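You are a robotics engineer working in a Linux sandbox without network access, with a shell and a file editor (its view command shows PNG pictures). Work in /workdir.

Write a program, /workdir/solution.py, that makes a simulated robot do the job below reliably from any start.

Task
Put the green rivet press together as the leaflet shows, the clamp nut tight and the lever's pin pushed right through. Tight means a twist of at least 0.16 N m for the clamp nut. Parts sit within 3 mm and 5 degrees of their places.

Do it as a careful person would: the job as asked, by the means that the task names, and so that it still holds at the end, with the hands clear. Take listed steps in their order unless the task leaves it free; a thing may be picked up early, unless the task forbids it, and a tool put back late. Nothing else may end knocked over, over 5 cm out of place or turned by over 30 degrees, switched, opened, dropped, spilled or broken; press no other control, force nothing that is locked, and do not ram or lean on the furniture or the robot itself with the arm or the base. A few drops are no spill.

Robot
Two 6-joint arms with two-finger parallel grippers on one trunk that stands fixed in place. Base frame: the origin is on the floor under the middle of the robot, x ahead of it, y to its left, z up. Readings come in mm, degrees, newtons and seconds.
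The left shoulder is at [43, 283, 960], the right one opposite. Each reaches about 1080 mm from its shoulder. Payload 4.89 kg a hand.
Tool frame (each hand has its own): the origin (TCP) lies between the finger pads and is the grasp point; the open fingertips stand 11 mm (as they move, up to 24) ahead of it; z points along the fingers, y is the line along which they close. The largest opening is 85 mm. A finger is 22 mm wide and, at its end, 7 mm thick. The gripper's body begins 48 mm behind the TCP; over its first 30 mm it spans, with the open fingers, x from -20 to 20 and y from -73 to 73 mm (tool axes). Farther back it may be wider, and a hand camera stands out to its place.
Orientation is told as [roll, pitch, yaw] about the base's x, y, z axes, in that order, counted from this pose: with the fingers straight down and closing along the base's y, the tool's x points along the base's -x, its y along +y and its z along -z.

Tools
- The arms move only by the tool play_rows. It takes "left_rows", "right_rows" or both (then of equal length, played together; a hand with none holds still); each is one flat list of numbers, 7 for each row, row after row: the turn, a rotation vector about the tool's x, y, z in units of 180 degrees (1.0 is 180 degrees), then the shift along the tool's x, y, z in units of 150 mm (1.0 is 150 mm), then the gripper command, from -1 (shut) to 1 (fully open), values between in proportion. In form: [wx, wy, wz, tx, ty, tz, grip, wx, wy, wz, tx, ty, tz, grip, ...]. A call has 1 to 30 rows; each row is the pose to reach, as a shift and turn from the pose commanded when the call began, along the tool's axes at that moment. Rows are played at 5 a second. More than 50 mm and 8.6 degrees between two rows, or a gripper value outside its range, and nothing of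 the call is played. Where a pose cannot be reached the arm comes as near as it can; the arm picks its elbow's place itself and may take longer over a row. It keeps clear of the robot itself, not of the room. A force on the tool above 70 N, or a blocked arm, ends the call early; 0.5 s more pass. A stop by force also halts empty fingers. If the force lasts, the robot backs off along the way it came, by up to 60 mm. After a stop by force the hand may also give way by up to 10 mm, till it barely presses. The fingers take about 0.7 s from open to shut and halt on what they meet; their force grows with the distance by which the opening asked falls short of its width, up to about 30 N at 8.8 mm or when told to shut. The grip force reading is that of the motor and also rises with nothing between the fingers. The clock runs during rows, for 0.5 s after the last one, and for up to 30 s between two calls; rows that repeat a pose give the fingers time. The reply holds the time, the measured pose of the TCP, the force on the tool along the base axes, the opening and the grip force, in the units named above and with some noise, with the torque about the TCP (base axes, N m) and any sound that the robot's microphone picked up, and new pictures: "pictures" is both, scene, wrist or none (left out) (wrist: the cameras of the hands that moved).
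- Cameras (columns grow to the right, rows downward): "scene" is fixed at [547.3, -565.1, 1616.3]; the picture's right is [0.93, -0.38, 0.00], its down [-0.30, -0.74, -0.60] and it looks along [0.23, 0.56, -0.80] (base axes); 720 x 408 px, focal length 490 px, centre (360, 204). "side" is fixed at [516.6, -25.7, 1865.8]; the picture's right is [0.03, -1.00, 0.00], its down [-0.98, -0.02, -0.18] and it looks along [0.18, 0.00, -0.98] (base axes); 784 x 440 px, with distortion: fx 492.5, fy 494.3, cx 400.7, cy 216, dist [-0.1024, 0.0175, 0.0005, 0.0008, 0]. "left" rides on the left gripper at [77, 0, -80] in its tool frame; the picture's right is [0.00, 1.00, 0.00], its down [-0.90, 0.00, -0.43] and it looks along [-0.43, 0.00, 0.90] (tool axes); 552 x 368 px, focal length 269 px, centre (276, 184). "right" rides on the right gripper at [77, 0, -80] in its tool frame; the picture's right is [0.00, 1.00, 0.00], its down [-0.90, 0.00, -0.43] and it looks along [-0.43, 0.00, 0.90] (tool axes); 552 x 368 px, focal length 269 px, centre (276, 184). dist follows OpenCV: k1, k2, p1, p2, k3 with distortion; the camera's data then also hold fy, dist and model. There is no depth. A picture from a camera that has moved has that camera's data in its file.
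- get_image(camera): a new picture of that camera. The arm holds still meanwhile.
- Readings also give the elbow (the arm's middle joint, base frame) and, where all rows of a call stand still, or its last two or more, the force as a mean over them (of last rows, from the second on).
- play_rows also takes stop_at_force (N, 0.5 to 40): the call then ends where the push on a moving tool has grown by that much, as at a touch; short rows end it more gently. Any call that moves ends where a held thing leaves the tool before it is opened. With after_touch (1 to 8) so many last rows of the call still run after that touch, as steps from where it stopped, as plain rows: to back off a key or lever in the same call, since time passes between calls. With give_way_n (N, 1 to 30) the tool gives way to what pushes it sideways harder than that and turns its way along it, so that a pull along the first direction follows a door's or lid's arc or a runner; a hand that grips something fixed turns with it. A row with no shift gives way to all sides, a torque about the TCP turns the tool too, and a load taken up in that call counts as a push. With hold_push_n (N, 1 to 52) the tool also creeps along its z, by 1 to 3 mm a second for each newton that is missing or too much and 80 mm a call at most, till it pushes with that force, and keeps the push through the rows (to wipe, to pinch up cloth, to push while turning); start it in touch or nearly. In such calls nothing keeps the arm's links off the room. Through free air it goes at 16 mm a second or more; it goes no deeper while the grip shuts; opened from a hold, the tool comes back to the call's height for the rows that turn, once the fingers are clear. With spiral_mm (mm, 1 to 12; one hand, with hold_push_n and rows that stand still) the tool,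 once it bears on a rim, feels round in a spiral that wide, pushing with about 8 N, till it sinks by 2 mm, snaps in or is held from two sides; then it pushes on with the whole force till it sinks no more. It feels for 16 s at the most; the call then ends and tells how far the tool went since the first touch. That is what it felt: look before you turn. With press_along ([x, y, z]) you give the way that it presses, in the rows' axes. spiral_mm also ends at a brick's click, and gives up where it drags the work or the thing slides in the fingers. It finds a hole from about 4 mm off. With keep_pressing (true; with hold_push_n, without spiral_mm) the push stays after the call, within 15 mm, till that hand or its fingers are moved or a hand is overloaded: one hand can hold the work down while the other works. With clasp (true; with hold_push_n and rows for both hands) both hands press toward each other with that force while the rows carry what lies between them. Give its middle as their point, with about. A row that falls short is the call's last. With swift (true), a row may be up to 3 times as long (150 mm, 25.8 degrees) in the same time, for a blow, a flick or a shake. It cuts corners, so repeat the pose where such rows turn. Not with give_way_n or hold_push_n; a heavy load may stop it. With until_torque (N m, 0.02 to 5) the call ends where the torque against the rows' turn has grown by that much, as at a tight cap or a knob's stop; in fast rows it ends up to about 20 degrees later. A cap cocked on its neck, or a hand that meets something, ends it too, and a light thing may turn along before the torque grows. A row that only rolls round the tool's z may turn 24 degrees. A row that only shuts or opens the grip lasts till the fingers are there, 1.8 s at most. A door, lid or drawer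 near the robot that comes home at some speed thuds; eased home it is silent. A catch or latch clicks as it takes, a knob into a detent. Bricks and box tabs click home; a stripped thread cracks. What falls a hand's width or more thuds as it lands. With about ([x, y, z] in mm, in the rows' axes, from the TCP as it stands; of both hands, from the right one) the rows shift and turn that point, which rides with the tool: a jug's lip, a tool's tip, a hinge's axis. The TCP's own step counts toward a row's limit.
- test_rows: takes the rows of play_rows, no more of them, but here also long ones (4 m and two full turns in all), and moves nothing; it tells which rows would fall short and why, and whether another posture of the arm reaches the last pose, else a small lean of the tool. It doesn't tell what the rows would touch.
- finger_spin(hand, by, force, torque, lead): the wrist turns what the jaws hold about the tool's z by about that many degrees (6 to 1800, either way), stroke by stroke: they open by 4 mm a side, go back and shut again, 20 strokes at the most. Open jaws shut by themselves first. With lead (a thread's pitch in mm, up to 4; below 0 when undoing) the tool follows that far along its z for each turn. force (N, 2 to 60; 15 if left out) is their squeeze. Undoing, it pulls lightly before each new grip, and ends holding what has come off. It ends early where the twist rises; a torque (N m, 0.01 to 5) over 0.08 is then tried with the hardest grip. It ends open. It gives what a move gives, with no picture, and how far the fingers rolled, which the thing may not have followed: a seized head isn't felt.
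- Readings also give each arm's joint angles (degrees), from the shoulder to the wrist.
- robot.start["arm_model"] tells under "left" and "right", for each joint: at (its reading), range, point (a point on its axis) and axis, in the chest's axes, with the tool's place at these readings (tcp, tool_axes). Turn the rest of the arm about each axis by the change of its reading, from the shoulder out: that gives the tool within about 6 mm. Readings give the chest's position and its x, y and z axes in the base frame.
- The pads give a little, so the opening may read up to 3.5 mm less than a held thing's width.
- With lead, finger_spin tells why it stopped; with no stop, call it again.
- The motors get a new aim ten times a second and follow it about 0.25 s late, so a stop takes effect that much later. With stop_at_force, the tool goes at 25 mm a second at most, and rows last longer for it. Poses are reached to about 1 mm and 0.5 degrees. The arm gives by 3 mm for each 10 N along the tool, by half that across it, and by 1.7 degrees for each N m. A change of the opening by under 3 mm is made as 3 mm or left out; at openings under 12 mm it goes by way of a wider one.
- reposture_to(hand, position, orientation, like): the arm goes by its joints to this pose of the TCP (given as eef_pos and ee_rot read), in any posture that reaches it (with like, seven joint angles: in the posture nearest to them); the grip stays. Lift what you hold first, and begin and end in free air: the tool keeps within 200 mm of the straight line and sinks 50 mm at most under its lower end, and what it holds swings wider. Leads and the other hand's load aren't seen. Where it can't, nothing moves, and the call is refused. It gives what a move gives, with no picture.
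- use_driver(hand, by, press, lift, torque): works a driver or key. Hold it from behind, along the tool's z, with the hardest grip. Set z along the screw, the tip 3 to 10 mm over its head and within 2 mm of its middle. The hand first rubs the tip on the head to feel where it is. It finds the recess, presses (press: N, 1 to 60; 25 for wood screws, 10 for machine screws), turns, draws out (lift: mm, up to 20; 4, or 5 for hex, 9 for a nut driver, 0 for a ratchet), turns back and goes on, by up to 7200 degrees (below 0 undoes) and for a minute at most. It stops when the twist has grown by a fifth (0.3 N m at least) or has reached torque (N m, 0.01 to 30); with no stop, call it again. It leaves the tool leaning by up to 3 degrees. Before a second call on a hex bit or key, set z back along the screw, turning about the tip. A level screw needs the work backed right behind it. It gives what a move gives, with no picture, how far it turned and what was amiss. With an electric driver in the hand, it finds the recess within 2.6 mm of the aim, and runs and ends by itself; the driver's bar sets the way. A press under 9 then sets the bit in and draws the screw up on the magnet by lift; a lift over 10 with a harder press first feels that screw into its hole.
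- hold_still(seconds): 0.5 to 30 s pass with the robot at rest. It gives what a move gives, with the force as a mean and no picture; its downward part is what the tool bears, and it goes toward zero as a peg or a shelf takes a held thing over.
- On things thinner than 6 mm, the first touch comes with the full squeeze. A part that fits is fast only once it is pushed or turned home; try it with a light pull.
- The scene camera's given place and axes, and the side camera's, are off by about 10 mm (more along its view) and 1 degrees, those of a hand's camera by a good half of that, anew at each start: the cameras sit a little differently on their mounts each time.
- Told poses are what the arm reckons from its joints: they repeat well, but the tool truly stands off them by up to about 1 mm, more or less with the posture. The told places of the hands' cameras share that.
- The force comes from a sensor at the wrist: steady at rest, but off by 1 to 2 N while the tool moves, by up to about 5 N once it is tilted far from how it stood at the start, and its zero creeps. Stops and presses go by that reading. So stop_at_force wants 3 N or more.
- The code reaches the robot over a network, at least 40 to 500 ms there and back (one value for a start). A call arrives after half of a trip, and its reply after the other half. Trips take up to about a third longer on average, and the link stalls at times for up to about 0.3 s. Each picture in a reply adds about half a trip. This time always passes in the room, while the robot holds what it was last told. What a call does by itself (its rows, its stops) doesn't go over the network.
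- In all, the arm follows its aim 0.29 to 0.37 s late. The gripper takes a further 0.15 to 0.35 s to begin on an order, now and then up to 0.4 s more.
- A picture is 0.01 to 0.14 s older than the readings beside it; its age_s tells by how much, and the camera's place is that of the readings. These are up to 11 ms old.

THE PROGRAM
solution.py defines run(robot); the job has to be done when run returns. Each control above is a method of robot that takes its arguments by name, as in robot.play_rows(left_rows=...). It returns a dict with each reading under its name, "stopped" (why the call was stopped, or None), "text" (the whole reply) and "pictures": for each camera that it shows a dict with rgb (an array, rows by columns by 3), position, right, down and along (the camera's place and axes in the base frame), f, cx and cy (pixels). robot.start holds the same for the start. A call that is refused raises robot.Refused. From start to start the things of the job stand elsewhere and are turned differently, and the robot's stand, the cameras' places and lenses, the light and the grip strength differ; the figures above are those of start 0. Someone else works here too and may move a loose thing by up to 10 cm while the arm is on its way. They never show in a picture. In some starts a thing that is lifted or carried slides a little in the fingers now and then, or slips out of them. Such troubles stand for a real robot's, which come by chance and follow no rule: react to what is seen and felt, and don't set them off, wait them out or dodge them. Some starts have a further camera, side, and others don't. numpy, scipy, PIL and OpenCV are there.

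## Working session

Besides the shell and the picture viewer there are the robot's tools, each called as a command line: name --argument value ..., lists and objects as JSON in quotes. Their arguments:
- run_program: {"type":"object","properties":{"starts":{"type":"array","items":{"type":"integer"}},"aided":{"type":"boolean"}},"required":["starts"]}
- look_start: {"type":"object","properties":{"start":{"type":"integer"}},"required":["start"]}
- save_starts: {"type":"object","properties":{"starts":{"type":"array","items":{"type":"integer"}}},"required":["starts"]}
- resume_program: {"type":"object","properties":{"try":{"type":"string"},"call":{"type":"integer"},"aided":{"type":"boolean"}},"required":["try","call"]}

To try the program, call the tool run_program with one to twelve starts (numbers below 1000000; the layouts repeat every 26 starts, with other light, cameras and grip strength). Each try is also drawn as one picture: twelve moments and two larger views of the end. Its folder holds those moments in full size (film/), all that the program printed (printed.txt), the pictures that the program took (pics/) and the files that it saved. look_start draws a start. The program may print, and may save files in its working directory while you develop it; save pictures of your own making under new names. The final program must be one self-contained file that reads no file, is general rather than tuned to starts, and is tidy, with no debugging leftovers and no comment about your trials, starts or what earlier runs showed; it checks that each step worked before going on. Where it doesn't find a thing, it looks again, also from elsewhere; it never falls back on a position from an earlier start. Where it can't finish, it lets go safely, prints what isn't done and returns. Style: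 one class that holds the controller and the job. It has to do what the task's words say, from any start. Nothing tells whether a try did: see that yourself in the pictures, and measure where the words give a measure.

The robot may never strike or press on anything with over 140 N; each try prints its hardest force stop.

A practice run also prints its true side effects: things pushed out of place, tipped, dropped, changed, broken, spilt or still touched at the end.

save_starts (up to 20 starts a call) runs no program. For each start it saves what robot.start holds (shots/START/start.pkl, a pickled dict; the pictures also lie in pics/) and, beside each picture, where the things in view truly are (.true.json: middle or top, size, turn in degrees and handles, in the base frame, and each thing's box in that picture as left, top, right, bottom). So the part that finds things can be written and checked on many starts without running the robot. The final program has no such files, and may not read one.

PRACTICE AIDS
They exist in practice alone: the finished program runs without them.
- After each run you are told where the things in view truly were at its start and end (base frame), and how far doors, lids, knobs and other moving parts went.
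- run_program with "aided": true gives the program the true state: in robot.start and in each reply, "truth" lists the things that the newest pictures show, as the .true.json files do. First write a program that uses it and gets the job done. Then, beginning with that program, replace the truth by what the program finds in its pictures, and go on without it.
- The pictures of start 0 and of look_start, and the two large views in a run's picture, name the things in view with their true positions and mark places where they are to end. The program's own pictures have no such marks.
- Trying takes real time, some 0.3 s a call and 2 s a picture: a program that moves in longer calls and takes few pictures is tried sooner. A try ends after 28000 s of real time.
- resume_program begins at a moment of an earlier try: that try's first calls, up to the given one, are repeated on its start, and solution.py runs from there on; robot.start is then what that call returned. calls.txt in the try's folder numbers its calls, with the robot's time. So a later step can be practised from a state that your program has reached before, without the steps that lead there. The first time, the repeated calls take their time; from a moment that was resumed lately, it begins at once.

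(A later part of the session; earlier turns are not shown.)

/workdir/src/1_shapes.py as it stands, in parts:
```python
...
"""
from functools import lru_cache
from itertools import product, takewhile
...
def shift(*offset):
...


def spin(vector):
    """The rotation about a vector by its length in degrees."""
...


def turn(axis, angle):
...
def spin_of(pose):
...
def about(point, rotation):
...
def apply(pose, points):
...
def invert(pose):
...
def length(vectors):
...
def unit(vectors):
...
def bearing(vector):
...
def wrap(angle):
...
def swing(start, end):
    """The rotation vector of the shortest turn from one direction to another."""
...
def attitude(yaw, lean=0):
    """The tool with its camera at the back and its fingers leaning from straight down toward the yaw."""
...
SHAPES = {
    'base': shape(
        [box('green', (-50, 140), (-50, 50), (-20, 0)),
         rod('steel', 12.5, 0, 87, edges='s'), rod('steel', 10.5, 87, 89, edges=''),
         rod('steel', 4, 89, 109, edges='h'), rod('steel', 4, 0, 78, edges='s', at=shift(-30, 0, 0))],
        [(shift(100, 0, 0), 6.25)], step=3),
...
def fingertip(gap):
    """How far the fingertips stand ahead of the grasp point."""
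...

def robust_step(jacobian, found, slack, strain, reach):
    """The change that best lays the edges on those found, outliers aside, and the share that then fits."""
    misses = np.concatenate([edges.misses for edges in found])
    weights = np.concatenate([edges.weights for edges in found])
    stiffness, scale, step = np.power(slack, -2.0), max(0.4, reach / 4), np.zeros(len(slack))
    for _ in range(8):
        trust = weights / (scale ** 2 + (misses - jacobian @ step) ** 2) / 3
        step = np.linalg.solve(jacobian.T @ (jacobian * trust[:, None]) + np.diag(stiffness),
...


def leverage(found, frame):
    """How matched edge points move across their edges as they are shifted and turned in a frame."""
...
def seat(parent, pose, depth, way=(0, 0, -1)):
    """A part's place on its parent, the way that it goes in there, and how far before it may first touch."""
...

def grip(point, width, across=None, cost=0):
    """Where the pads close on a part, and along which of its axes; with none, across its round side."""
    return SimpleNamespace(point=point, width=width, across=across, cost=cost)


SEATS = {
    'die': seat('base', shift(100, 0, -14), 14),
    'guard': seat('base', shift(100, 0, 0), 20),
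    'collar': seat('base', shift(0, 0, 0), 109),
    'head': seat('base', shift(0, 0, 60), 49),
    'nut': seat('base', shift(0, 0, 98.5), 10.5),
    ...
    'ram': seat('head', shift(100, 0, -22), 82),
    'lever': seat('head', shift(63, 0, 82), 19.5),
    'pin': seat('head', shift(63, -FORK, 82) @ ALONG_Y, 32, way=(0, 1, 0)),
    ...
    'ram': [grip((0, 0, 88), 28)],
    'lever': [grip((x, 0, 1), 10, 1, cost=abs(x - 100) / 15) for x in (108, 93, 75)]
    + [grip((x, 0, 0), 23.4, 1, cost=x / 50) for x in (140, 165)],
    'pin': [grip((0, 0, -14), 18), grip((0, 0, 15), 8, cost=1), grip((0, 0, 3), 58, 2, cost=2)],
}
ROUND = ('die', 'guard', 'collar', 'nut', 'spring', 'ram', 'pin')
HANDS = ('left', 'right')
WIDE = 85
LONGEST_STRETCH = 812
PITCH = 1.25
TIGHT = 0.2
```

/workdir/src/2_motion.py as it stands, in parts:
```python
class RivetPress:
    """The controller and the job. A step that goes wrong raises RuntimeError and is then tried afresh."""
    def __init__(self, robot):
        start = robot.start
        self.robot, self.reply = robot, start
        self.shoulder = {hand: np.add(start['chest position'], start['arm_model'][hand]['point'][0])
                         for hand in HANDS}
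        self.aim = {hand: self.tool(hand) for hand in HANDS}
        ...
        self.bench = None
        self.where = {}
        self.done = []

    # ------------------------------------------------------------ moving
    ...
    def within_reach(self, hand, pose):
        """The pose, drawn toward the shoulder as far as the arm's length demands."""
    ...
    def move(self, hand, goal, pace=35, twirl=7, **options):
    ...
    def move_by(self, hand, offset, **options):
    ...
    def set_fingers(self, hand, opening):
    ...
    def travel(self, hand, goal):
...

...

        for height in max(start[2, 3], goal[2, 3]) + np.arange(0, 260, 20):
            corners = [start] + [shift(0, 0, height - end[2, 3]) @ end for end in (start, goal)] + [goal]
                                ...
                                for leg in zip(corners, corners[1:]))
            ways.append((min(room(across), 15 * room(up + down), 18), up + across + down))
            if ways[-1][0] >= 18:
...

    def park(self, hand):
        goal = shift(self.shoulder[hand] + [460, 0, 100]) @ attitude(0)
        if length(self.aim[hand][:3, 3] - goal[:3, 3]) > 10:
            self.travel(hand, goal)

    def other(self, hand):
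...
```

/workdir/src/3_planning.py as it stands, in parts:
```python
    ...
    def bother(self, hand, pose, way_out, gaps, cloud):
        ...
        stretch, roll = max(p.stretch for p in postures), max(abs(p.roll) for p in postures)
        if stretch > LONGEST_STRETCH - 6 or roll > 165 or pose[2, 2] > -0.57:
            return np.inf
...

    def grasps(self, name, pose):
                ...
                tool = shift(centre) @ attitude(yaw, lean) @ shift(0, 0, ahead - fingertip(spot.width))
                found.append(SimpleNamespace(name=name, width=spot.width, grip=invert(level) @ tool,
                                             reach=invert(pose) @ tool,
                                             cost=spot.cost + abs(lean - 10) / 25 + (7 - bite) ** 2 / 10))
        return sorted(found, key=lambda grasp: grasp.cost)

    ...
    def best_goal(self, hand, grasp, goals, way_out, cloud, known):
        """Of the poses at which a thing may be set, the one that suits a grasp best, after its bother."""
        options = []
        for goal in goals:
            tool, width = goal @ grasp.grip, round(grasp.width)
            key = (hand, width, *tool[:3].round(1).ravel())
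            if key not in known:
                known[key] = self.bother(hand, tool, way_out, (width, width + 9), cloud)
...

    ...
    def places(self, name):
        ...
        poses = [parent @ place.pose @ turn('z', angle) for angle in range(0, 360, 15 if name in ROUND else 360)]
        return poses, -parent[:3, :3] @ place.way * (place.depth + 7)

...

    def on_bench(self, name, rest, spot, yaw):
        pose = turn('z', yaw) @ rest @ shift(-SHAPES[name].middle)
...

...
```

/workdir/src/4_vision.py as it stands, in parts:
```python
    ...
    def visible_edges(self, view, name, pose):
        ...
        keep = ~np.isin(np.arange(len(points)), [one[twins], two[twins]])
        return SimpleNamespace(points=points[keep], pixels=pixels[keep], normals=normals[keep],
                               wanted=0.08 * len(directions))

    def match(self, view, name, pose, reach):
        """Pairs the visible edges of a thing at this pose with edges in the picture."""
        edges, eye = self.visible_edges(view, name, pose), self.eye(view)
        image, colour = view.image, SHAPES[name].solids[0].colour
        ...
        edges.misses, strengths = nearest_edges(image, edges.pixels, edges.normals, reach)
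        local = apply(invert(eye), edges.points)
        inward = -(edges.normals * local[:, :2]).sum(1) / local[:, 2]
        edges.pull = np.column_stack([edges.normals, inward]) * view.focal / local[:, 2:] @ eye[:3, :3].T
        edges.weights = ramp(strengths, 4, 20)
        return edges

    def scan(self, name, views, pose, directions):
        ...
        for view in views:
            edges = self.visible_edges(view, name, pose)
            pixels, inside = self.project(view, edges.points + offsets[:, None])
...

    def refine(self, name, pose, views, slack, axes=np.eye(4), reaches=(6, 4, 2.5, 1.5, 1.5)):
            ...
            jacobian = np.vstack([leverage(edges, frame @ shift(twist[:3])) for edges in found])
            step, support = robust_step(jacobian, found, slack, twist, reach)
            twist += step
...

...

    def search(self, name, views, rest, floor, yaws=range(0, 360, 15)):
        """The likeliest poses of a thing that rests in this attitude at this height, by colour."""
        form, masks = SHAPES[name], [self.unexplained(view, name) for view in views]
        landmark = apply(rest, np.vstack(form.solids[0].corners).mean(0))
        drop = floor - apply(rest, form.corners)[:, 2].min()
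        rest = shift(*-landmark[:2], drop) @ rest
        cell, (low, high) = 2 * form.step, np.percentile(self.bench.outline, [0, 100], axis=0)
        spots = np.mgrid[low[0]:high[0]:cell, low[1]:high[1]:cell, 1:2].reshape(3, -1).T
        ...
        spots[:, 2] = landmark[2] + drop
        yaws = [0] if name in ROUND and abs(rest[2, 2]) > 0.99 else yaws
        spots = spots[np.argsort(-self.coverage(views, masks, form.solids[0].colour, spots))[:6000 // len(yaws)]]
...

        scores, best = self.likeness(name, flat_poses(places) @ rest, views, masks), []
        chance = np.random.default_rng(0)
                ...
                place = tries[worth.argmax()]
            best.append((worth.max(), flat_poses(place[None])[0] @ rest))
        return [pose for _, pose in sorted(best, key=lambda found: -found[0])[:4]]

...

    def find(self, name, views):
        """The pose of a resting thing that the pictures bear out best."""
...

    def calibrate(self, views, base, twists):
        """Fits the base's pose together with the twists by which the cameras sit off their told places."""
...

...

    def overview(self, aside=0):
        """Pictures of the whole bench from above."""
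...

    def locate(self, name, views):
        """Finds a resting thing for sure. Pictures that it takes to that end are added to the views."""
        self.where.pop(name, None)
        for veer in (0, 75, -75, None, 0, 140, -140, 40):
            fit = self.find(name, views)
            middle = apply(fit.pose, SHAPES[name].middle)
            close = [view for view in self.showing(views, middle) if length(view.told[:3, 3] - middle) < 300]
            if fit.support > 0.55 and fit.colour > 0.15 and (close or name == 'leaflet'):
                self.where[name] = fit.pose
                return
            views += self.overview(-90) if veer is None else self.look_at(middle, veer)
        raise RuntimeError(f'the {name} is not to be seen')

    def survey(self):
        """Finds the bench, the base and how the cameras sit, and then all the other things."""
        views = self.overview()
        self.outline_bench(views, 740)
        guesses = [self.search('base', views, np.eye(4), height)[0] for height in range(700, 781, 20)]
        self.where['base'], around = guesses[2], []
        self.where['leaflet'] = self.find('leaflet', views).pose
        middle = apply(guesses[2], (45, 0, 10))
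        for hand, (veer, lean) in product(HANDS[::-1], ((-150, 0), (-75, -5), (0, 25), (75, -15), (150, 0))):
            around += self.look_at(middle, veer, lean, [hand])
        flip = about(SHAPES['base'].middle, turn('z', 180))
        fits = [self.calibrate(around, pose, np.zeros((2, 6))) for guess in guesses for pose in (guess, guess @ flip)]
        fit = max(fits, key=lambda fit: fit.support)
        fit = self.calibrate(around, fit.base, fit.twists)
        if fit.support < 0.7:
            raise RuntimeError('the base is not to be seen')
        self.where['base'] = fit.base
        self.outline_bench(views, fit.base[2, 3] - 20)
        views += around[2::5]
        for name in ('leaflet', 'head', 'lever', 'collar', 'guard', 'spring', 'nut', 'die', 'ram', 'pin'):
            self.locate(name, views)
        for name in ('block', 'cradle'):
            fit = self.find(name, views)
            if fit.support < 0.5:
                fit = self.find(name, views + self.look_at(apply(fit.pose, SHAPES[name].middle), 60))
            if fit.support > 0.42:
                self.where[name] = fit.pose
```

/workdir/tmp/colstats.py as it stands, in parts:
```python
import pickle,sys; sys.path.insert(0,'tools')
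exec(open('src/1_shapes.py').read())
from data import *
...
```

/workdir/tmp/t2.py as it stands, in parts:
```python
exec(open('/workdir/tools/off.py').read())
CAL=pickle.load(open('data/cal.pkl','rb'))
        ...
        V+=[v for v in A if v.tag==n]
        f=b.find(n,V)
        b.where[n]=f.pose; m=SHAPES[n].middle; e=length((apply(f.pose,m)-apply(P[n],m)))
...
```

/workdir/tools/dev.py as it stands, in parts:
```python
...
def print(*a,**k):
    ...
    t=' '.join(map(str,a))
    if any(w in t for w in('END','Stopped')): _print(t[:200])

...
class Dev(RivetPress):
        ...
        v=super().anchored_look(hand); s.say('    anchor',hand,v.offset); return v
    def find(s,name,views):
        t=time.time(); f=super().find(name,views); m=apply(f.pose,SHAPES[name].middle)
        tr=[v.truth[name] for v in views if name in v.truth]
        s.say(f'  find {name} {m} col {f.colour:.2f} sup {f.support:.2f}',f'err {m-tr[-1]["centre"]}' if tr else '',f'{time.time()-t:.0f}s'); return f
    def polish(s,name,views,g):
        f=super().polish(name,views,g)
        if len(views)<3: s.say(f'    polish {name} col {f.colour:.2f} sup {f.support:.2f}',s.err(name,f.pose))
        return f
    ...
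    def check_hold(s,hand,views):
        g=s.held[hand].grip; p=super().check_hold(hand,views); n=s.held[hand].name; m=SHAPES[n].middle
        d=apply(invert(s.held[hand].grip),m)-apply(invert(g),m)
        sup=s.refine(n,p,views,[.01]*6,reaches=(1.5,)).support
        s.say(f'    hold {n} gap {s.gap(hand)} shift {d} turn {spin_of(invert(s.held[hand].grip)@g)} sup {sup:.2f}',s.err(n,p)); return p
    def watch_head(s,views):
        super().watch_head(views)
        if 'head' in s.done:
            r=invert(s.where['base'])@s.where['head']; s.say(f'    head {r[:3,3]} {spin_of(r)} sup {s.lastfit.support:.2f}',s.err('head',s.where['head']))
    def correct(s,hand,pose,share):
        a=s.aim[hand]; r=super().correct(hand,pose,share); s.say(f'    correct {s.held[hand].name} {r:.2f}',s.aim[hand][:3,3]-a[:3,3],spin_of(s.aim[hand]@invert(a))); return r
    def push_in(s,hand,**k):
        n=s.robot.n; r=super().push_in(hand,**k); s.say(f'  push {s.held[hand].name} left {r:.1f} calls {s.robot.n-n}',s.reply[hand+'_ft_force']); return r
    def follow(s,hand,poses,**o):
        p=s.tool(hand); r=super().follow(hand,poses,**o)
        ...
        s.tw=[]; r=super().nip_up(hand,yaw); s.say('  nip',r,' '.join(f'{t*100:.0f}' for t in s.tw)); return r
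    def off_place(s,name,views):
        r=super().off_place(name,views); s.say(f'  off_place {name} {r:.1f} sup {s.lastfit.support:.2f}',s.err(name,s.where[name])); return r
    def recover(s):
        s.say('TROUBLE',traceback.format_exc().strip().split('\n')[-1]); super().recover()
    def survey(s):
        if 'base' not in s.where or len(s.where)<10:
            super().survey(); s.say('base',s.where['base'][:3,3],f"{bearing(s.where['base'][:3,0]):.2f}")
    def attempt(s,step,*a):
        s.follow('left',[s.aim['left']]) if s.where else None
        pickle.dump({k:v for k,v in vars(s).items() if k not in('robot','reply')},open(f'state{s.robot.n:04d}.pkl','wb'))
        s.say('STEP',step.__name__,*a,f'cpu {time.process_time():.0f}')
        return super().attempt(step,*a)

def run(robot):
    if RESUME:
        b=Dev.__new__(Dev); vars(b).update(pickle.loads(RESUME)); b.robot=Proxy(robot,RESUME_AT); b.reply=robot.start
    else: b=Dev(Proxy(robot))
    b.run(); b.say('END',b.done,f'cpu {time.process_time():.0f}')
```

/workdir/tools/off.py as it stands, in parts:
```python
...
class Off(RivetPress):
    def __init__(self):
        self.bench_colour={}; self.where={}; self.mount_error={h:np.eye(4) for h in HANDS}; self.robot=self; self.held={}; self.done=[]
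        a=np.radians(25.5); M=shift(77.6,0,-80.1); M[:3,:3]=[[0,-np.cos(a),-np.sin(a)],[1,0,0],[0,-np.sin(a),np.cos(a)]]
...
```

```bash
cd /workdir && export OMP_NUM_THREADS=1 OPENBLAS_NUM_THREADS=1 && mkdir -p old && cp -r src old/src_c3 && python - <<'E'
def sub(f,a,b,n=1):
    s=open(f).read(); assert s.count(a)>=1,(f,a); open(f,'w').write(s.replace(a,b) if n==0 else s.replace(a,b,n))
f='src/1_shapes.py'
sub(f,'''def robust_step(jacobian, found, slack, strain, reach):
    """The change that best lays the edges on those found, outliers aside, and the share that then fits."""
    misses = np.concatenate([edges.misses for edges in found])
    weights = np.concatenate([edges.weights for edges in found])
''','''def robust_step(jacobian, found, slack, strain, reach, most=np.inf):
    """The change that best lays the edges on those found, outliers aside, and the share that then fits.

    As the errors along an edge go together, a picture counts for no more than the most points."""
    misses = np.concatenate([edges.misses for edges in found])
    weights = np.concatenate([edges.weights for edges in found])
    say = np.concatenate([edges.weights / max(1, edges.weights.sum() / most) for edges in found])
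''')
sub(f,"trust = weights / (scale","trust = say / (scale")
sub(f,'''def grip(point, width, across=None, cost=0):
    """Where the pads close on a part, and along which of its axes; with none, across its round side."""
    return SimpleNamespace(point=point, width=width, across=across, cost=cost)
''','''def grip(point, width, across=None, cost=0, lean=10, facing=(0, 0, 0)):
    """Where the pads close on a part, and along which of its axes; with none, across its round side.

    The hand does best to lean that much and to face that way along the part, as it then sees its leading end."""
    return SimpleNamespace(point=point, width=width, across=across, cost=cost, lean=lean, facing=facing)


def rest(roll=0, pitch=0, height=0):
    """The attitude in which a part may rest, and how high over the bench."""
    return turn('y', pitch) @ turn('x', roll), height
''')
sub(f,"'lever': seat('head', shift(63, 0, 82), 19.5),","'lever': seat('head', shift(63, 0, 82) @ turn('y', -2), 19.5),")
sub(f,'''    'lever': [grip((x, 0, 1), 10, 1, cost=abs(x - 100) / 15) for x in (108, 93, 75)]
    + [grip((x, 0, 0), 23.4, 1, cost=x / 50) for x in (140, 165)],
    'pin': [grip((0, 0, -14), 18), grip((0, 0, 15), 8, cost=1), grip((0, 0, 3), 58, 2, cost=2)],
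}
''','''    'lever': [grip((x, 0, 1), 10, 1, abs(x - 100) / 15, 15, (-1, 0, 0)) for x in (108, 93, 75)]
    + [grip((x, 0, 0), 23.4, 1, x / 30, 20, (-1, 0, 0)) for x in (142, 165)],
    'pin': [grip((0, 0, -14), 18, lean=15, facing=(0, 0, 1)), grip((0, 0, 15), 8, cost=1),
            grip((0, 0, 3), 58, 2, cost=2)],
}
RESTS = {name: [rest()] for name in SEATS}
RESTS.update(die=[rest(height=36)], lever=[rest(pitch=-1.1), rest(pitch=3.2, height=0.3)], pin=[rest(90)])
FALLS = {
    'die': [rest(), rest(90), rest(180)],
    'guard': [rest(90), rest(180)],
    'collar': [rest(90)],
    'head': [rest(90), rest(-90)],
    'nut': [rest(90), rest(180)],
    'spring': [rest(90)],
    'ram': [rest(84.75), rest(180)],
    'lever': [rest(90, -2.7)],
    'pin': [rest()],
}
''')
sub(f,"LONGEST_STRETCH = 812\n","LONGEST_STRETCH = 812\nPICTURE_WORTH = 30\n")

f='src/2_motion.py'
sub(f,'''        self.robot, self.reply = robot, start
''','''        self.robot, self.reply = robot, start
        self.troubles = RuntimeError, ValueError, robot.Refused
''')
sub(f,'''        self.where = {}
        self.done = []
''','''        self.views = []
        self.where = {}
        self.last_seen = {}
        self.handled = set()
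        self.done = []
''')
sub(f,'''        for height in max(start[2, 3], goal[2, 3]) + np.arange(0, 260, 20):''','''        for height in max(start[2, 3], goal[2, 3]) + np.arange(0, 260, 20):''')
sub(f,"15 * room(up + down), 18)","15 * room(up[2:] + down), 18)")
sub(f,'''        goal = shift(self.shoulder[hand] + [460, 0, 100]) @ attitude(0)
        if length(self.aim[hand][:3, 3] - goal[:3, 3]) > 10:
            self.travel(hand, goal)
''','''        """Takes a hand out of the other's way; a loaded one stays over the bench."""
        spot = self.shoulder[hand] + [460, 0, 100]
        if hand in self.held:
            spot = self.bench.outline[:, 0].min() + 140, 0.85 * spot[1], self.bench.high + 200
        if length(self.aim[hand][:3, 3] - spot) > 10:
            self.travel(hand, shift(spot) @ attitude(0))
''')

f='src/3_planning.py'
sub(f,"if stretch > LONGEST_STRETCH - 6 or roll > 165 or pose[2, 2] > -0.57:","if stretch > LONGEST_STRETCH - 6 or roll > 165:")
sub(f,'''                found.append(SimpleNamespace(name=name, width=spot.width, grip=invert(level) @ tool,
                                             reach=invert(pose) @ tool,
                                             cost=spot.cost + abs(lean - 10) / 25 + (7 - bite) ** 2 / 10))
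''','''                averted = turn('z', yaw)[:3, 0] @ pose[:3, :3] @ spot.facing < -0.5
                cost = spot.cost + abs(lean - spot.lean) / 20 + (7 - bite) ** 2 / 10 + 3 * averted
                found.append(SimpleNamespace(name=name, width=spot.width, grip=invert(level) @ tool,
                                             reach=invert(pose) @ tool, cost=cost))
''')
sub(f,'''        options = []
        for goal in goals:
            tool, width = goal @ grasp.grip, round(grasp.width)
            key = (hand, width, *tool[:3].round(1).ravel())
''','''        options, width, tools = [(np.inf, None)], round(grasp.width), goals @ grasp.grip
        downward = tools[:, 2, 2] < -0.57
        for goal, tool in zip(goals[downward], tools[downward]):
            key = (hand, width, *tool[:3].round(1).ravel())
''')
sub(f,"return poses, -parent[:3, :3] @ place.way * (place.depth + 7)","return np.array(poses), -parent[:3, :3] @ place.way * (place.depth + 7)")
s=open(f).read(); i=s.index("    def on_bench(")
open(f,'w').write(s[:i]+'''    def on_bench(self, name, resting, spot, yaw):
        pose = turn('z', yaw) @ resting @ shift(-SHAPES[name].middle)
        return shift(*spot, self.bench.high - apply(pose, SHAPES[name].corners)[:, 2].min()) @ pose

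    def relay(self, name, hands):
        """A plan to set a thing down elsewhere on the bench, from where one of the hands gets it to its place."""
        goals, way_out = self.places(name)
        free = [hand for hand in HANDS if hand not in self.held]
        spots = self.free_spots(name, goals[0][:3, 3] * [0.8, 0.5, 0])
        for (resting, _), spot in product((RESTS[name][0], rest(90)) if name in ROUND else RESTS[name][:1], spots):
            upright = name in ROUND and resting[2, 2] > 0.9
            heading = bearing(goals[0][:3, 0]) if name not in ROUND else 90
            for yaw in [0] if upright else heading + np.array([0, 45, -45, 90, -90, 180]):
                stop = self.on_bench(name, resting, spot, yaw)
                stops = np.array([stop @ turn('z', angle) for angle in range(0, 360, 30 if name in ROUND else 360)])
                first = self.plan(name, self.where[name], free, stops, np.array([0, 0, 55]))
                if first and self.plan(name, first.goal, hands, goals, way_out):
                    return first
        raise RuntimeError(f'no hand can bring the {name} to its place')
''')

f='src/4_vision.py'
sub(f,'''        return SimpleNamespace(points=points[keep], pixels=pixels[keep], normals=normals[keep],
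                               wanted=0.08 * len(directions))
''','''        eye, points, normals = self.eye(view), points[keep], normals[keep]
        local = apply(invert(eye), points)
        inward = -(normals * local[:, :2]).sum(1) / local[:, 2]
        pull = np.column_stack([normals, inward]) * view.focal / local[:, 2:] @ eye[:3, :3].T
        return SimpleNamespace(points=points, pixels=pixels[keep], normals=normals, pull=pull,
                               wanted=0.08 * len(directions))
''')
sub(f,"edges, eye = self.visible_edges(view, name, pose), self.eye(view)","edges = self.visible_edges(view, name, pose)")
sub(f,'''        local = apply(invert(eye), edges.points)
        inward = -(edges.normals * local[:, :2]).sum(1) / local[:, 2]
        edges.pull = np.column_stack([edges.normals, inward]) * view.focal / local[:, 2:] @ eye[:3, :3].T
''','')
sub(f,"robust_step(jacobian, found, slack, twist, reach)","robust_step(jacobian, found, slack, twist, reach, PICTURE_WORTH)")
s=open(f).read()
s=s.replace("def search(self, name, views, rest, floor,","def search(self, name, views, resting, floor,").replace("landmark = apply(rest, ","landmark = apply(resting, ").replace("drop = floor - apply(rest, ","drop = floor - apply(resting, ").replace("rest = shift(*-landmark[:2], drop) @ rest\n","resting = shift(*-landmark[:2], drop) @ resting\n").replace("abs(rest[2, 2])","abs(resting[2, 2])").replace("@ rest, views","@ resting, views").replace("[0] @ rest))","[0] @ resting))")
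i,j=s.index("    def find("),s.index("    def calibrate(")
s=s[:i]+'''    def find_fixture(self, name, views):
        """The pose of the leaflet, the die's block or the lever's cradle that the pictures bear out best."""
        floor, yaw = self.bench.high, bearing(self.where['base'][:3, 0])
        if name == 'block':
            guesses = [shift(apply(self.where['die'], (0, 0, 14))) @ turn('z', angle) for angle in range(0, 360, 30)]
        elif name == 'cradle':
            guesses = self.search(name, views, np.eye(4), floor, [yaw])
            guesses.append(shift(*apply(self.where['lever'], (68, 0, 0))[:2], floor) @ turn('z', yaw))
        else:
            guesses = self.search(name, views, np.eye(4), floor, range(-45, 46, 15))
        return self.polish(name, views, guesses)

    def find(self, name, views, fallen=False):
        """The pose of a resting part that the pictures bear out best."""
        fits = []
        for resting, height in RESTS[name] + fallen * FALLS[name]:
            guesses = self.search(name, views, resting, self.bench.high + height)
            if name in ROUND and abs(resting[2, 2]) < 0.9:
                thickest = np.vstack(SHAPES[name].solids[0].corners).mean(0)
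                guesses += [about(apply(pose, thickest), turn('z', 180)) @ pose for pose in guesses]
            fits.append(self.polish(name, views, guesses))
        return max(fits, key=lambda fit: fit.worth)

'''+s[j:]
i=s.index("    def overview(")
s=s[:i]+'''    def look_across(self, hand, name):
        """Brings a hand's camera to where it best tells how the other hand's load stands before its place."""
        pose, view = self.where[name], self.look(self.other(hand))
        self.opening[hand] = self.opening[hand] if hand in self.held else 30
        gap, cloud = round(self.gap(hand)) if hand in self.held else 30, self.obstacles(hand)
        cloud = np.vstack([cloud, cloud - np.append(self.places(name)[1], 0)])

        def knowledge(picture):
            rows = leverage(self.visible_edges(picture, name, pose), pose)
            return rows.T @ rows / max(1, len(rows) / PICTURE_WORTH)

        known, options = knowledge(view) + np.eye(6) / 25, [(np.inf, self.aim[hand])]
        for yaw, lean, far in product(range(-90, 91, 15), (20, 30, 40), (140, 170, 210, 260)):
            tool = shift(pose[:3, 3]) @ attitude(yaw, lean) @ shift(-apply(self.mount[hand], (0, -0.2 * far, far)))
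            posture = self.posture(hand, tool)
            if (posture.stretch < 795 and abs(posture.roll) < 165
                    and self.clearance(hand, tool, gap, cloud, self.held.get(hand)) >= 20):
                picture = SimpleNamespace(**{**vars(view), 'hand': hand, 'told': tool @ self.mount[hand],
                                             'tools': {**view.tools, hand: tool}, 'gaps': {**view.gaps, hand: gap}})
                options.append((np.trace(np.linalg.inv(known + knowledge(picture))[:3, :3]), tool))
        self.travel(hand, min(options, key=lambda option: option[0])[1])

'''+s[i:]
i=s.index("    def locate(")
s=s[:i]+'''    def locate(self, name, views):
        """Finds a resting part for sure. Pictures that it takes to that end are added to the views."""
        for number, veer in enumerate((0, 75, -75, None, 0, 140, -140, 40)):
            if views:
                fit = self.find(name, views, fallen=name in self.handled or number > 1)
                middle = apply(fit.pose, SHAPES[name].middle)
                close = [view for view in self.showing(views, middle) if length(view.told[:3, 3] - middle) < 300]
                if fit.support > 0.55 and fit.colour > 0.15 and len(close) > (name in self.handled):
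                    self.where[name] = fit.pose
                    return
            views += self.look_at(middle, veer) if views and veer is not None else self.overview(-90)
        raise RuntimeError(f'the {name} is not to be seen')

    def lose(self, name):
        """Notes that a part is no longer where it was thought to be."""
        self.last_seen[name] = np.append(apply(self.where.pop(name), SHAPES[name].middle)[:2], self.bench.high)

    def find_base(self):
        """Finds the bench, the leaflet, the base and how the cameras sit."""
        self.views, around = self.overview(), []
        self.outline_bench(self.views, 740)
        guesses = [self.search('base', self.views, np.eye(4), height)[0] for height in range(700, 781, 20)]
        self.where['base'] = guesses[2]
        self.where['leaflet'] = self.find_fixture('leaflet', self.views).pose
        middle = apply(guesses[2], (45, 0, 10))
        for hand, (veer, lean) in product(HANDS[::-1], ((-150, 0), (-75, -5), (0, 25), (75, -15), (150, 0))):
            around += self.look_at(middle, veer, lean, [hand])
        flip = about(SHAPES['base'].middle, turn('z', 180))
        fits = [self.calibrate(around, pose, np.zeros((2, 6))) for guess in guesses for pose in (guess, guess @ flip)]
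        fit = max(fits, key=lambda fit: fit.support)
        fit = self.calibrate(around, fit.base, fit.twists)
        if fit.support < 0.7:
            raise RuntimeError('the base is not to be seen')
        self.where['base'] = fit.base
        self.outline_bench(self.views, fit.base[2, 3] - 20)
        self.views += around[2::5]
        del self.where['leaflet']
        self.where['leaflet'] = self.find_fixture('leaflet', self.views).pose

    def find_parts(self):
        for name in ('head', 'lever', 'collar', 'guard', 'spring', 'nut', 'die', 'ram', 'pin'):
            if name not in self.where:
                self.locate(name, self.views)
        for name in ('block', 'cradle'):
            fit = self.find_fixture(name, self.views)
            if fit.support < 0.5:
                fit = self.find_fixture(name, self.views + self.look_at(apply(fit.pose, SHAPES[name].middle), 60))
            if fit.support > 0.42:
                self.where[name] = fit.pose
        self.views.clear()
'''
open(f,'w').write(s)
E
cat > src/5_job.py <<'E'

    # ------------------------------------------------------------ handling

    def anchored_look(self, hand):
        """A picture whose camera is set right by the base in it, as the arm stands a little off its told pose."""
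        view, base = self.look(hand), self.where['base']
        fit = self.refine('base', base, [view], (0.6, 0.6, 0.6, 0.01, 0.01, 0.01), reaches=(4, 2.5, 1.5, 1.5))
        view.offset = base[:3, 3] - fit.pose[:3, 3]
        return view

    def head_yaw(self):
        return spin_of(invert(self.where['base']) @ self.where['head'])[2]

    def watch(self, *hands):
        """Pictures of the press by these hands; they also tell how the head stands in its play on the column."""
        views, base = [self.anchored_look(hand) for hand in hands], self.where['base']
        if 'head' in self.done:
            pose = base @ SEATS['head'].pose @ turn('z', self.head_yaw()) @ turn('y', 0.4)
            self.where['head'] = self.refine('head', pose, views, (0.5, 0.6, 0.4, 0.2, 0.4, 1.5), base).pose
        return views

    def holds(self, hand):
        return hand in self.held and abs(self.gap(hand) - self.held[hand].width + 0.7) < 3

    def aligned(self, pose, goal):
        """A round thing's pose, laid on the goal's axis with the least turn."""
        pose = spin(swing(pose[:3, 2], goal[:3, 2])) @ pose
        return shift(goal[:3, 3] - pose[:3, 3]) @ pose

    def apart(self, name, pose, other):
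        """The farthest that any point of a thing moves from one pose to another."""
        return length(apply(pose, SHAPES[name].corners) - apply(other, SHAPES[name].corners)).max()

    def pick(self, plan):
        """Takes a thing as planned, watching it on the way down; False if the plan no longer suits."""
        hand, name = plan.hand, plan.name
        self.park(self.other(hand))
        self.opening[hand] = plan.opening
        self.travel(hand, shift(0, 0, 55) @ self.where[name] @ plan.reach)
        for above, below in ((55, 22), (22, 0)):
            before, fit = self.where[name], self.polish(name, [self.look(hand)], [self.where[name]])
            if fit.support < 0.42 or fit.colour < 0.12:
                self.lose(name)
                self.move_by(hand, (0, 0, 40), pace=10)
                return False
            self.where[name] = pose = self.aligned(before, fit.pose) if name in ROUND else fit.pose
            if self.apart(name, before, pose) > 10 or self.taking(
                    hand, plan, pose, self.obstacles(without=name))[0] == np.inf:
                return False
            self.settle(hand, shift(0, 0, above) @ pose @ plan.reach)
            self.move(hand, shift(0, 0, below) @ pose @ plan.reach, pace=4, stop_at_force=5)
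            if self.tool(hand)[2, 3] - (pose @ plan.reach)[2, 3] > below + 2.5:
                self.lose(name)
                raise RuntimeError(f'the fingers met something on the way to the {name}')
        self.set_fingers(hand, 0)
        plan.origin, plan.trusted, plan.doubtful = self.where[name], plan.grip, False
        self.held[hand] = plan
        self.handled.add(name)
        if not self.holds(hand):
            raise RuntimeError(f'the fingers missed the {name}')
        self.move_by(hand, (0, 0, 20), pace=4)
        self.move_by(hand, (0, 0, 25), pace=10)
        self.check_hold(hand, [self.look(hand)])
        return True

    def check_hold(self, hand, views):
        """Measures the pose of what a hand holds. The first of the pictures is that hand's own."""
        load = self.held[hand]
        if not self.holds(hand):
            raise RuntimeError(f'the {load.name} has slipped out')
        tool = shift(views[0].offset) @ views[0].tools[hand]
        pose = tool @ invert(load.trusted)
        fit = kept = self.refine(load.name, pose, views, (1, 0.5, 0.6, 0.2, 0.4, 0.2), tool)
        if fit.support < 0.75:
            pads, guesses = apply(tool, (0, 0, fingertip(load.width) - 6)), []
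            for angle in (0, -3, 3, -7, 7, -14, 14, -24, 24):
                tilted = about(pads, spin(tool[:3, 1] * angle)) @ pose
                guesses += [tilted] + self.scan(load.name, views, tilted, tool[:3, [0, 2]].T)[:1]
            slid = self.best_fit(load.name, views, guesses, (3, 0.5, 3, 0.3, 3, 0.3), tool)
            fit = slid if slid.support > kept.support + 0.1 else kept
        if fit.support < 0.3:
            raise RuntimeError(f'the {load.name} does not sit right in the hand')
        load.grip, self.where[load.name] = invert(fit.pose) @ tool, fit.pose
        if len(views) > 1 or self.apart(load.name, pose, fit.pose) > 2:
            load.trusted, load.doubtful = load.grip, len(views) == 1
        return fit.pose

    def let_go(self, hand):
        self.set_fingers(hand, self.held.pop(hand).width + 9)

    def lower(self, hand, depth):
        """Lowers a load till it bears on something, lets go and lifts the hand."""
        self.move_by(hand, (0, 0, -depth), pace=2, stop_at_force=4)
        self.let_go(hand)
        self.move_by(hand, (0, 0, 50), pace=10)

    def set_down(self, hand, goal):
        """Sets what a hand holds on the bench."""
        load = self.held[hand]
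        self.travel(hand, shift(0, 0, 55) @ goal @ load.grip)
        self.check_hold(hand, [self.look(hand)])
        self.settle(hand, shift(0, 0, 55) @ goal @ load.grip)
        self.move_by(hand, (0, 0, -45), pace=5, stop_at_force=5)
        self.lower(hand, 16)

    def bring_near(self, name, hands):
        """A plan by which one of the hands takes a part to its place; if need be the part is shifted first."""
        for _ in range(6):
            if name not in self.where:
                self.locate(name, self.look_at(self.last_seen[name]))
            plan = self.plan(name, self.where[name], hands, *self.places(name))
            if plan:
                return plan
            plan = self.relay(name, hands)
            if self.pick(plan):
                self.set_down(plan.hand, plan.goal)
        raise RuntimeError(f'the {name} does not come within reach')

    def fetch(self, name, hands=HANDS):
        """Gets a part into one of the hands, gripped as its place needs it, and tells into which."""
        for _ in range(6):
            for hand, load in self.held.items():
                if load.name == name:
                    return hand
            self.pick(self.bring_near(name, hands))
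        raise RuntimeError(f'the {name} could not be taken')

    def present(self, hand):
        """Carries a part to just before its place."""
        load = self.held[hand]
        goals, way_out = self.places(load.name)
        bother, goal = self.best_goal(hand, load, goals, way_out, self.obstacles(without=load.name), {})
        if bother == np.inf:
            raise RuntimeError(f'the {load.name} sits too badly in the hand')
        self.travel(hand, shift(way_out) @ goal @ load.grip)

    def correct(self, hand, pose, share):
        """Moves a part seen at a pose to a share of the way out of its place; tells how far off it was."""
        name = self.held[hand].name
        goals, way_out = self.places(name)
        goal = shift(share * way_out) @ (self.aligned(pose, goals[0]) if name in ROUND else goals[0])
        self.move(hand, goal @ invert(pose) @ self.aim[hand], pace=3, twirl=2)
        return self.apart(name, pose, goal)

    def line_up(self, hand, *helpers):
        for _ in range(4):
            if self.correct(hand, self.check_hold(hand, self.watch(hand, *helpers)), 1) < 1.2:
                return

    def stir(self, hand):
        """Leads the lever round in a widening circle, so that its hole passes before the pressing pin."""
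        steps = np.arange(28)[:, None]
        offsets = 0.1 * steps * np.hstack([np.cos(0.8 * steps), 0 * steps, np.sin(0.8 * steps)])
        centre, axes = self.aim[hand], self.where['head'][:3, :3]
        self.follow(hand, [shift(axes @ offset) @ centre for offset in offsets] + [centre] * 2)

    def insert(self, hand, force=5, beyond=3):
        """Moves a lined-up part into its place, feeling for the way in if it meets a rim."""
        load = self.held[hand]
        depth, way_out = SEATS[load.name].depth, self.places(load.name)[1]
        inward, end = -unit(way_out), self.tool(hand)[:3, 3] - way_out

        def left():
            return (end - self.tool(hand)[:3, 3]) @ inward

        for share in (1, 1.5, 2):
            if share > 1 and load.name == 'pin' and left() < depth - 5:
                self.stir(self.other(hand))
            elif share > 1 and load.name != 'lever':
                self.follow(hand, [self.aim[hand]] * 3, hold_push_n=9, spiral_mm=3,
                            press_along=[float(part) for part in inward @ self.aim[hand][:3, :3]])
            self.move_by(hand, inward * (left() + beyond), pace=2, stop_at_force=share * force)
            if not self.holds(hand):
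                raise RuntimeError(f'the {load.name} has slipped out')
            if left() < min(3, 0.6 + depth / 2):
                return
        load.doubtful = True
        self.move_by(hand, inward * (left() - length(way_out)), pace=4)
        raise RuntimeError(f'the {load.name} does not go in')

    def sits(self, name, views, goal):
        """Tells whether a part is seen in its place. If it is seen close by, its pose is noted as well."""
        guesses = [shift(0, 0, height) @ goal for height in (0, 4)]
        fit = self.best_fit(name, views, guesses, (1, 1, 1.5, 1, 1, 1.5))
        if fit.support < 0.4 or fit.colour < 0.1:
            return False
        self.where[name] = fit.pose
        return length(apply(fit.pose, SHAPES[name].middle) - apply(goal, SHAPES[name].middle)) < 2.5

    # ------------------------------------------------------------ the steps

    def fit(self, name):
        """Takes a part, sets it in its place and sees that it sits there."""
        if name in self.handled and name not in self.where:
            goal = self.places(name)[0][0]
            if self.sits(name, self.look_at(goal[:3, 3], 50, 15) + self.look_at(goal[:3, 3], -50, 15), goal):
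                return
        hand = self.fetch(name)
        helper = self.other(hand)
        self.park(helper)
        self.present(hand)
        self.line_up(hand)
        if self.held[hand].doubtful:
            self.look_across(helper, name)
            self.line_up(hand, helper)
            self.park(helper)
        self.insert(hand)
        self.let_go(hand)
        self.move_by(hand, (0, 0, 35), pace=8)
        if not self.sits(name, self.watch(hand), self.places(name)[0][0]):
            self.lose(name)
            raise RuntimeError(f'the {name} does not sit in its place')

    def twist(self, hand):
        """The torque with which something resists the hand's clockwise turn."""
        return self.reply[hand + '_wrist_torque'][2]

    def tighten(self):
        """Runs the nut down in quarter turns that keep the fingers clear of the fork, then nips it up."""
        base = self.where['base']
        options = [(hand, bearing(base[:3, 0]) + flip) for hand in HANDS for flip in (0, 180)]

        def on_nut(yaw, height):
            return shift(apply(base, (0, 0, height + 5))) @ attitude(yaw) @ shift(0, 0, -fingertip(41))

        def strain(hand, yaw):
            postures = [self.posture(hand, on_nut(yaw + angle, 130)) for angle in (-50, 0, 50)]
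            return postures[1].stretch + 1000 * (abs(postures[1].roll) > 118)

        hand, yaw = min(options, key=lambda option: strain(*option))
        height = apply(invert(base), self.where['nut'][:3, 3])[2]
        self.park(self.other(hand))
        self.opening[hand] = 52
        self.travel(hand, on_nut(yaw + 45, height + 30))
        base = shift(-self.anchored_look(hand).offset) @ base
        for _ in range(45):
            self.move(hand, on_nut(yaw + 45, height), pace=5, twirl=8.4)
            self.set_fingers(hand, 0)
            if abs(self.gap(hand) - 41) > 2.5:
                self.set_fingers(hand, 50)
                raise RuntimeError('the fingers missed the nut')
            height = max(90, height - PITCH / 4)
            self.where['nut'] = self.where['base'] @ shift(0, 0, height)
            free = self.move(hand, on_nut(yaw - 45, height), twirl=3.5 if height < 93 else 8.4, until_torque=0.095)
            self.set_fingers(hand, 50)
            if not free and self.nip_up(hand, yaw):
                self.move_by(hand, (0, 0, 35), pace=8)
                if not self.sits('nut', self.watch(hand), self.where['base'] @ shift(0, 0, 90)):
                    raise RuntimeError('the nut is tight but not down on the head')
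                return
        raise RuntimeError('the nut does not get tight')

    def nip_up(self, hand, yaw):
        """Turns the nut on by single degrees till it is tight, well short of stripping it."""
        left = wrap(bearing(-self.aim[hand][:3, 0]) - yaw) + 45
        if left < 45:
            self.move(hand, self.aim[hand] @ turn('z', -30 * ((90 - left) // 30)))
        slack = []
        for _ in range(6):
            self.follow(hand, [self.aim[hand]])
            slack.append(self.twist(hand))
        self.set_fingers(hand, 0)
        twists = [0, 0]
        while len(twists) < 45 and np.median(twists[-3:]) < TIGHT:
            self.follow(hand, [self.aim[hand] @ turn('z', 1)] * 2)
            twists.append(self.twist(hand) - np.mean(slack))
        self.set_fingers(hand, 50)
        return np.median(twists[-3:]) >= TIGHT

    def pin_standoff(self, hand):
        """How far the pin's head is seen to stand off the fork."""
        views = self.watch(hand)
        goals, way_out = self.places('pin')
        goal, outward = self.aligned(self.where['pin'], goals[0]), unit(way_out)
        guesses = [shift(outward * far) @ goal for far in (0, 3, 6, 10, 15)]
        fit = self.best_fit('pin', views, guesses, (0.3, 3, 0.3, 0.3, 0.3, 0.3), self.where['head'])
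        self.where['pin'] = fit.pose
        return (fit.pose - goal)[:3, 3] @ outward

    def drive_home(self, hand):
        """Lets go of the pin once it is seen to be right through; if it isn't, takes it afresh and pushes on."""
        load, outward = self.held[hand], unit(self.places('pin')[1])
        self.let_go(hand)
        for _ in range(3):
            home = self.aim[hand]
            self.move_by(hand, 12 * outward + (0, 0, 25), pace=8)
            standoff = self.pin_standoff(hand)
            if standoff < 1.5:
                return True
            self.move(hand, shift((self.where['pin'] @ load.grip - home)[:3, 3] @ outward * outward) @ home, pace=4,
                      stop_at_force=6)
            self.set_fingers(hand, 0)
            self.move_by(hand, -outward * (standoff + 8), pace=2, stop_at_force=28)
            self.set_fingers(hand, load.width + 9)
        self.move_by(hand, 12 * outward + (0, 0, 25), pace=8)
        return self.pin_standoff(hand) < 1.5

    def straighten(self, holder, watcher):
        """Turns the head by the lever to the middle of its play, and leaves the lever in line with it."""
        column, start, before = self.where['base'][:3, 3], self.aim[holder], self.where['lever']
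        for _ in range(6):
            if abs(self.head_yaw()) < 0.6:
                break
            self.move(holder, about(column, turn('z', -self.head_yaw())) @ self.aim[holder], pace=1, stop_at_force=12)
            self.watch(watcher)
        askew = wrap(bearing(self.where['head'][:3, 0]) - bearing(before[:3, 0]))
        self.move(holder, about(column, turn('z', askew)) @ start, pace=1)

    def hang_lever(self):
        """One hand holds the lever in the fork while the other pushes the pin through."""
        handle = apply(self.places('lever')[0][0], (200, 0, 0))
        holder, pusher = sorted(HANDS, key=lambda hand: length(handle - self.shoulder[hand]) - length(
            self.where['base'][:3, 3] - self.shoulder[hand]))
        if not self.held:
            self.bring_near('lever', [holder])
        self.fetch('pin', [pusher])
        self.fetch('lever', [holder])
        self.park(pusher)
        self.present(holder)
        self.look_across(pusher, 'lever')
        self.line_up(holder, pusher)
        self.insert(holder, force=3, beyond=0)
        lever = self.check_hold(holder, self.watch(holder, pusher))
        if length((lever - self.places('lever')[0][0])[:3, 3]) > 3:
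            raise RuntimeError('the lever does not go into the fork')
        self.correct(holder, lever, 0)
        self.present(pusher)
        self.line_up(pusher)
        if not self.holds(holder):
            raise RuntimeError('the lever has slipped out')
        self.insert(pusher, force=13, beyond=8)
        self.done.append('lever')
        try:
            if self.drive_home(pusher):
                self.done.append('pin')
            self.straighten(holder, pusher)
        finally:
            self.let_go(holder)
            self.move_by(holder, (0, 0, 40), pace=8)

    # ------------------------------------------------------------ the whole job

    def recover(self):
        """Notes what has slipped out after a step has gone wrong, and lifts the hands."""
        for hand in HANDS:
            self.aim[hand] = self.tool(hand)
            if hand in self.held and not self.holds(hand):
                self.lose(self.held[hand].name)
                self.let_go(hand)
            self.move(hand, self.within_reach(hand, shift(0, 0, 40) @ self.aim[hand]), pace=8, stop_at_force=15)

    def empty_hands(self):
        """Puts what the hands hold back where it lay or, failing that, on whatever is beneath."""
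        for hand, load in list(self.held.items()):
            with suppress(*self.troubles):
                self.park(self.other(hand))
                self.set_down(hand, load.origin)
            if hand in self.held:
                self.aim[hand] = self.tool(hand)
                self.lower(hand, self.holds(hand) * (self.aim[hand][2, 3] - self.bench.high))
                self.lose(load.name)

    def attempt(self, title, step, *arguments):
        """Tries a step till it is done, now and then from a fresh grip, and tells whether it is."""
        for number in range(1, 10):
            try:
                step(*arguments)
                return True
            except self.troubles as trouble:
                print(f'{title}: {trouble}')
            with suppress(*self.troubles):
                self.recover()
                if number % 3 == 0:
                    self.empty_hands()
            if title in self.done:
                return True
        return False

    def run(self):
        steps = [('finding the base', self.find_base), ('finding the parts', self.find_parts)]
        steps += [(name, self.fit, name) for name in ('die', 'guard', 'collar', 'head', 'nut')]
        steps += [('tightening', self.tighten), ('spring', self.fit, 'spring'), ('ram', self.fit, 'ram'),
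                  ('lever', self.hang_lever)]
        for title, *step in steps:
            if title not in self.done:
                if not self.attempt(title, *step):
                    break
                self.done.append(title)
        for hand in HANDS:
            with suppress(*self.troubles):
                self.park(hand)
        undone = [title for title, *_ in steps + [('pin',)] if title not in self.done]
        print('Not done: ' + ', '.join(undone) if undone else 'The press is put together.')


def run(robot):
    RivetPress(robot).run()
E
sed -i 's/^from functools import lru_cache/from contextlib import suppress\nfrom functools import lru_cache/' src/1_shapes.py
python - <<'E'
f='/workdir/tools/dev.py'; s=open(f).read()
def sub(a,b):
    global s; assert a in s,a; s=s.replace(a,b)
sub("('END','Stopped')","('END','Not done','put together')")
sub("def find(s,name,views):\n        t=time.time(); f=super().find(name,views); m=","def find(s,name,views,fallen=False):\n        t=time.time(); f=super().find(name,views,fallen); m=")
sub("s.say(f'  find {name} {m} col","s.say(f'  {\"refind\" if name in s.last_seen else \"find\"} {name} {m} up {f.pose[2,2]:.1f} views {len(views)} col")
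sub("if len(views)<3: s.say(f'    polish","if len(views)==1 and len(g)==1: s.say(f'    polish")
sub("g=s.held[hand].grip; p=","g=s.held[hand].trusted; p=")
sub("sup {sup:.2f}',s.err(n,p))","sup {sup:.2f}','DOUBT'*s.held[hand].doubtful,s.err(n,p))")
sub("""    def watch_head(s,views):
        super().watch_head(views)
""","""    def watch(s,*hands):
        v=super().watch(*hands)
""")
sub("s.err('head',s.where['head']))\n","s.err('head',s.where['head']))\n        return v\n")
sub("""    def push_in(s,hand,**k):
        n=s.robot.n; r=super().push_in(hand,**k); s.say(f'  push {s.held[hand].name} left {r:.1f} calls {s.robot.n-n}',s.reply[hand+'_ft_force']); return r
""","""    def insert(s,hand,**k):
        n=s.robot.n; p=s.tool(hand); name=s.held[hand].name; w=s.places(name)[1]
        try: super().insert(hand,**k)
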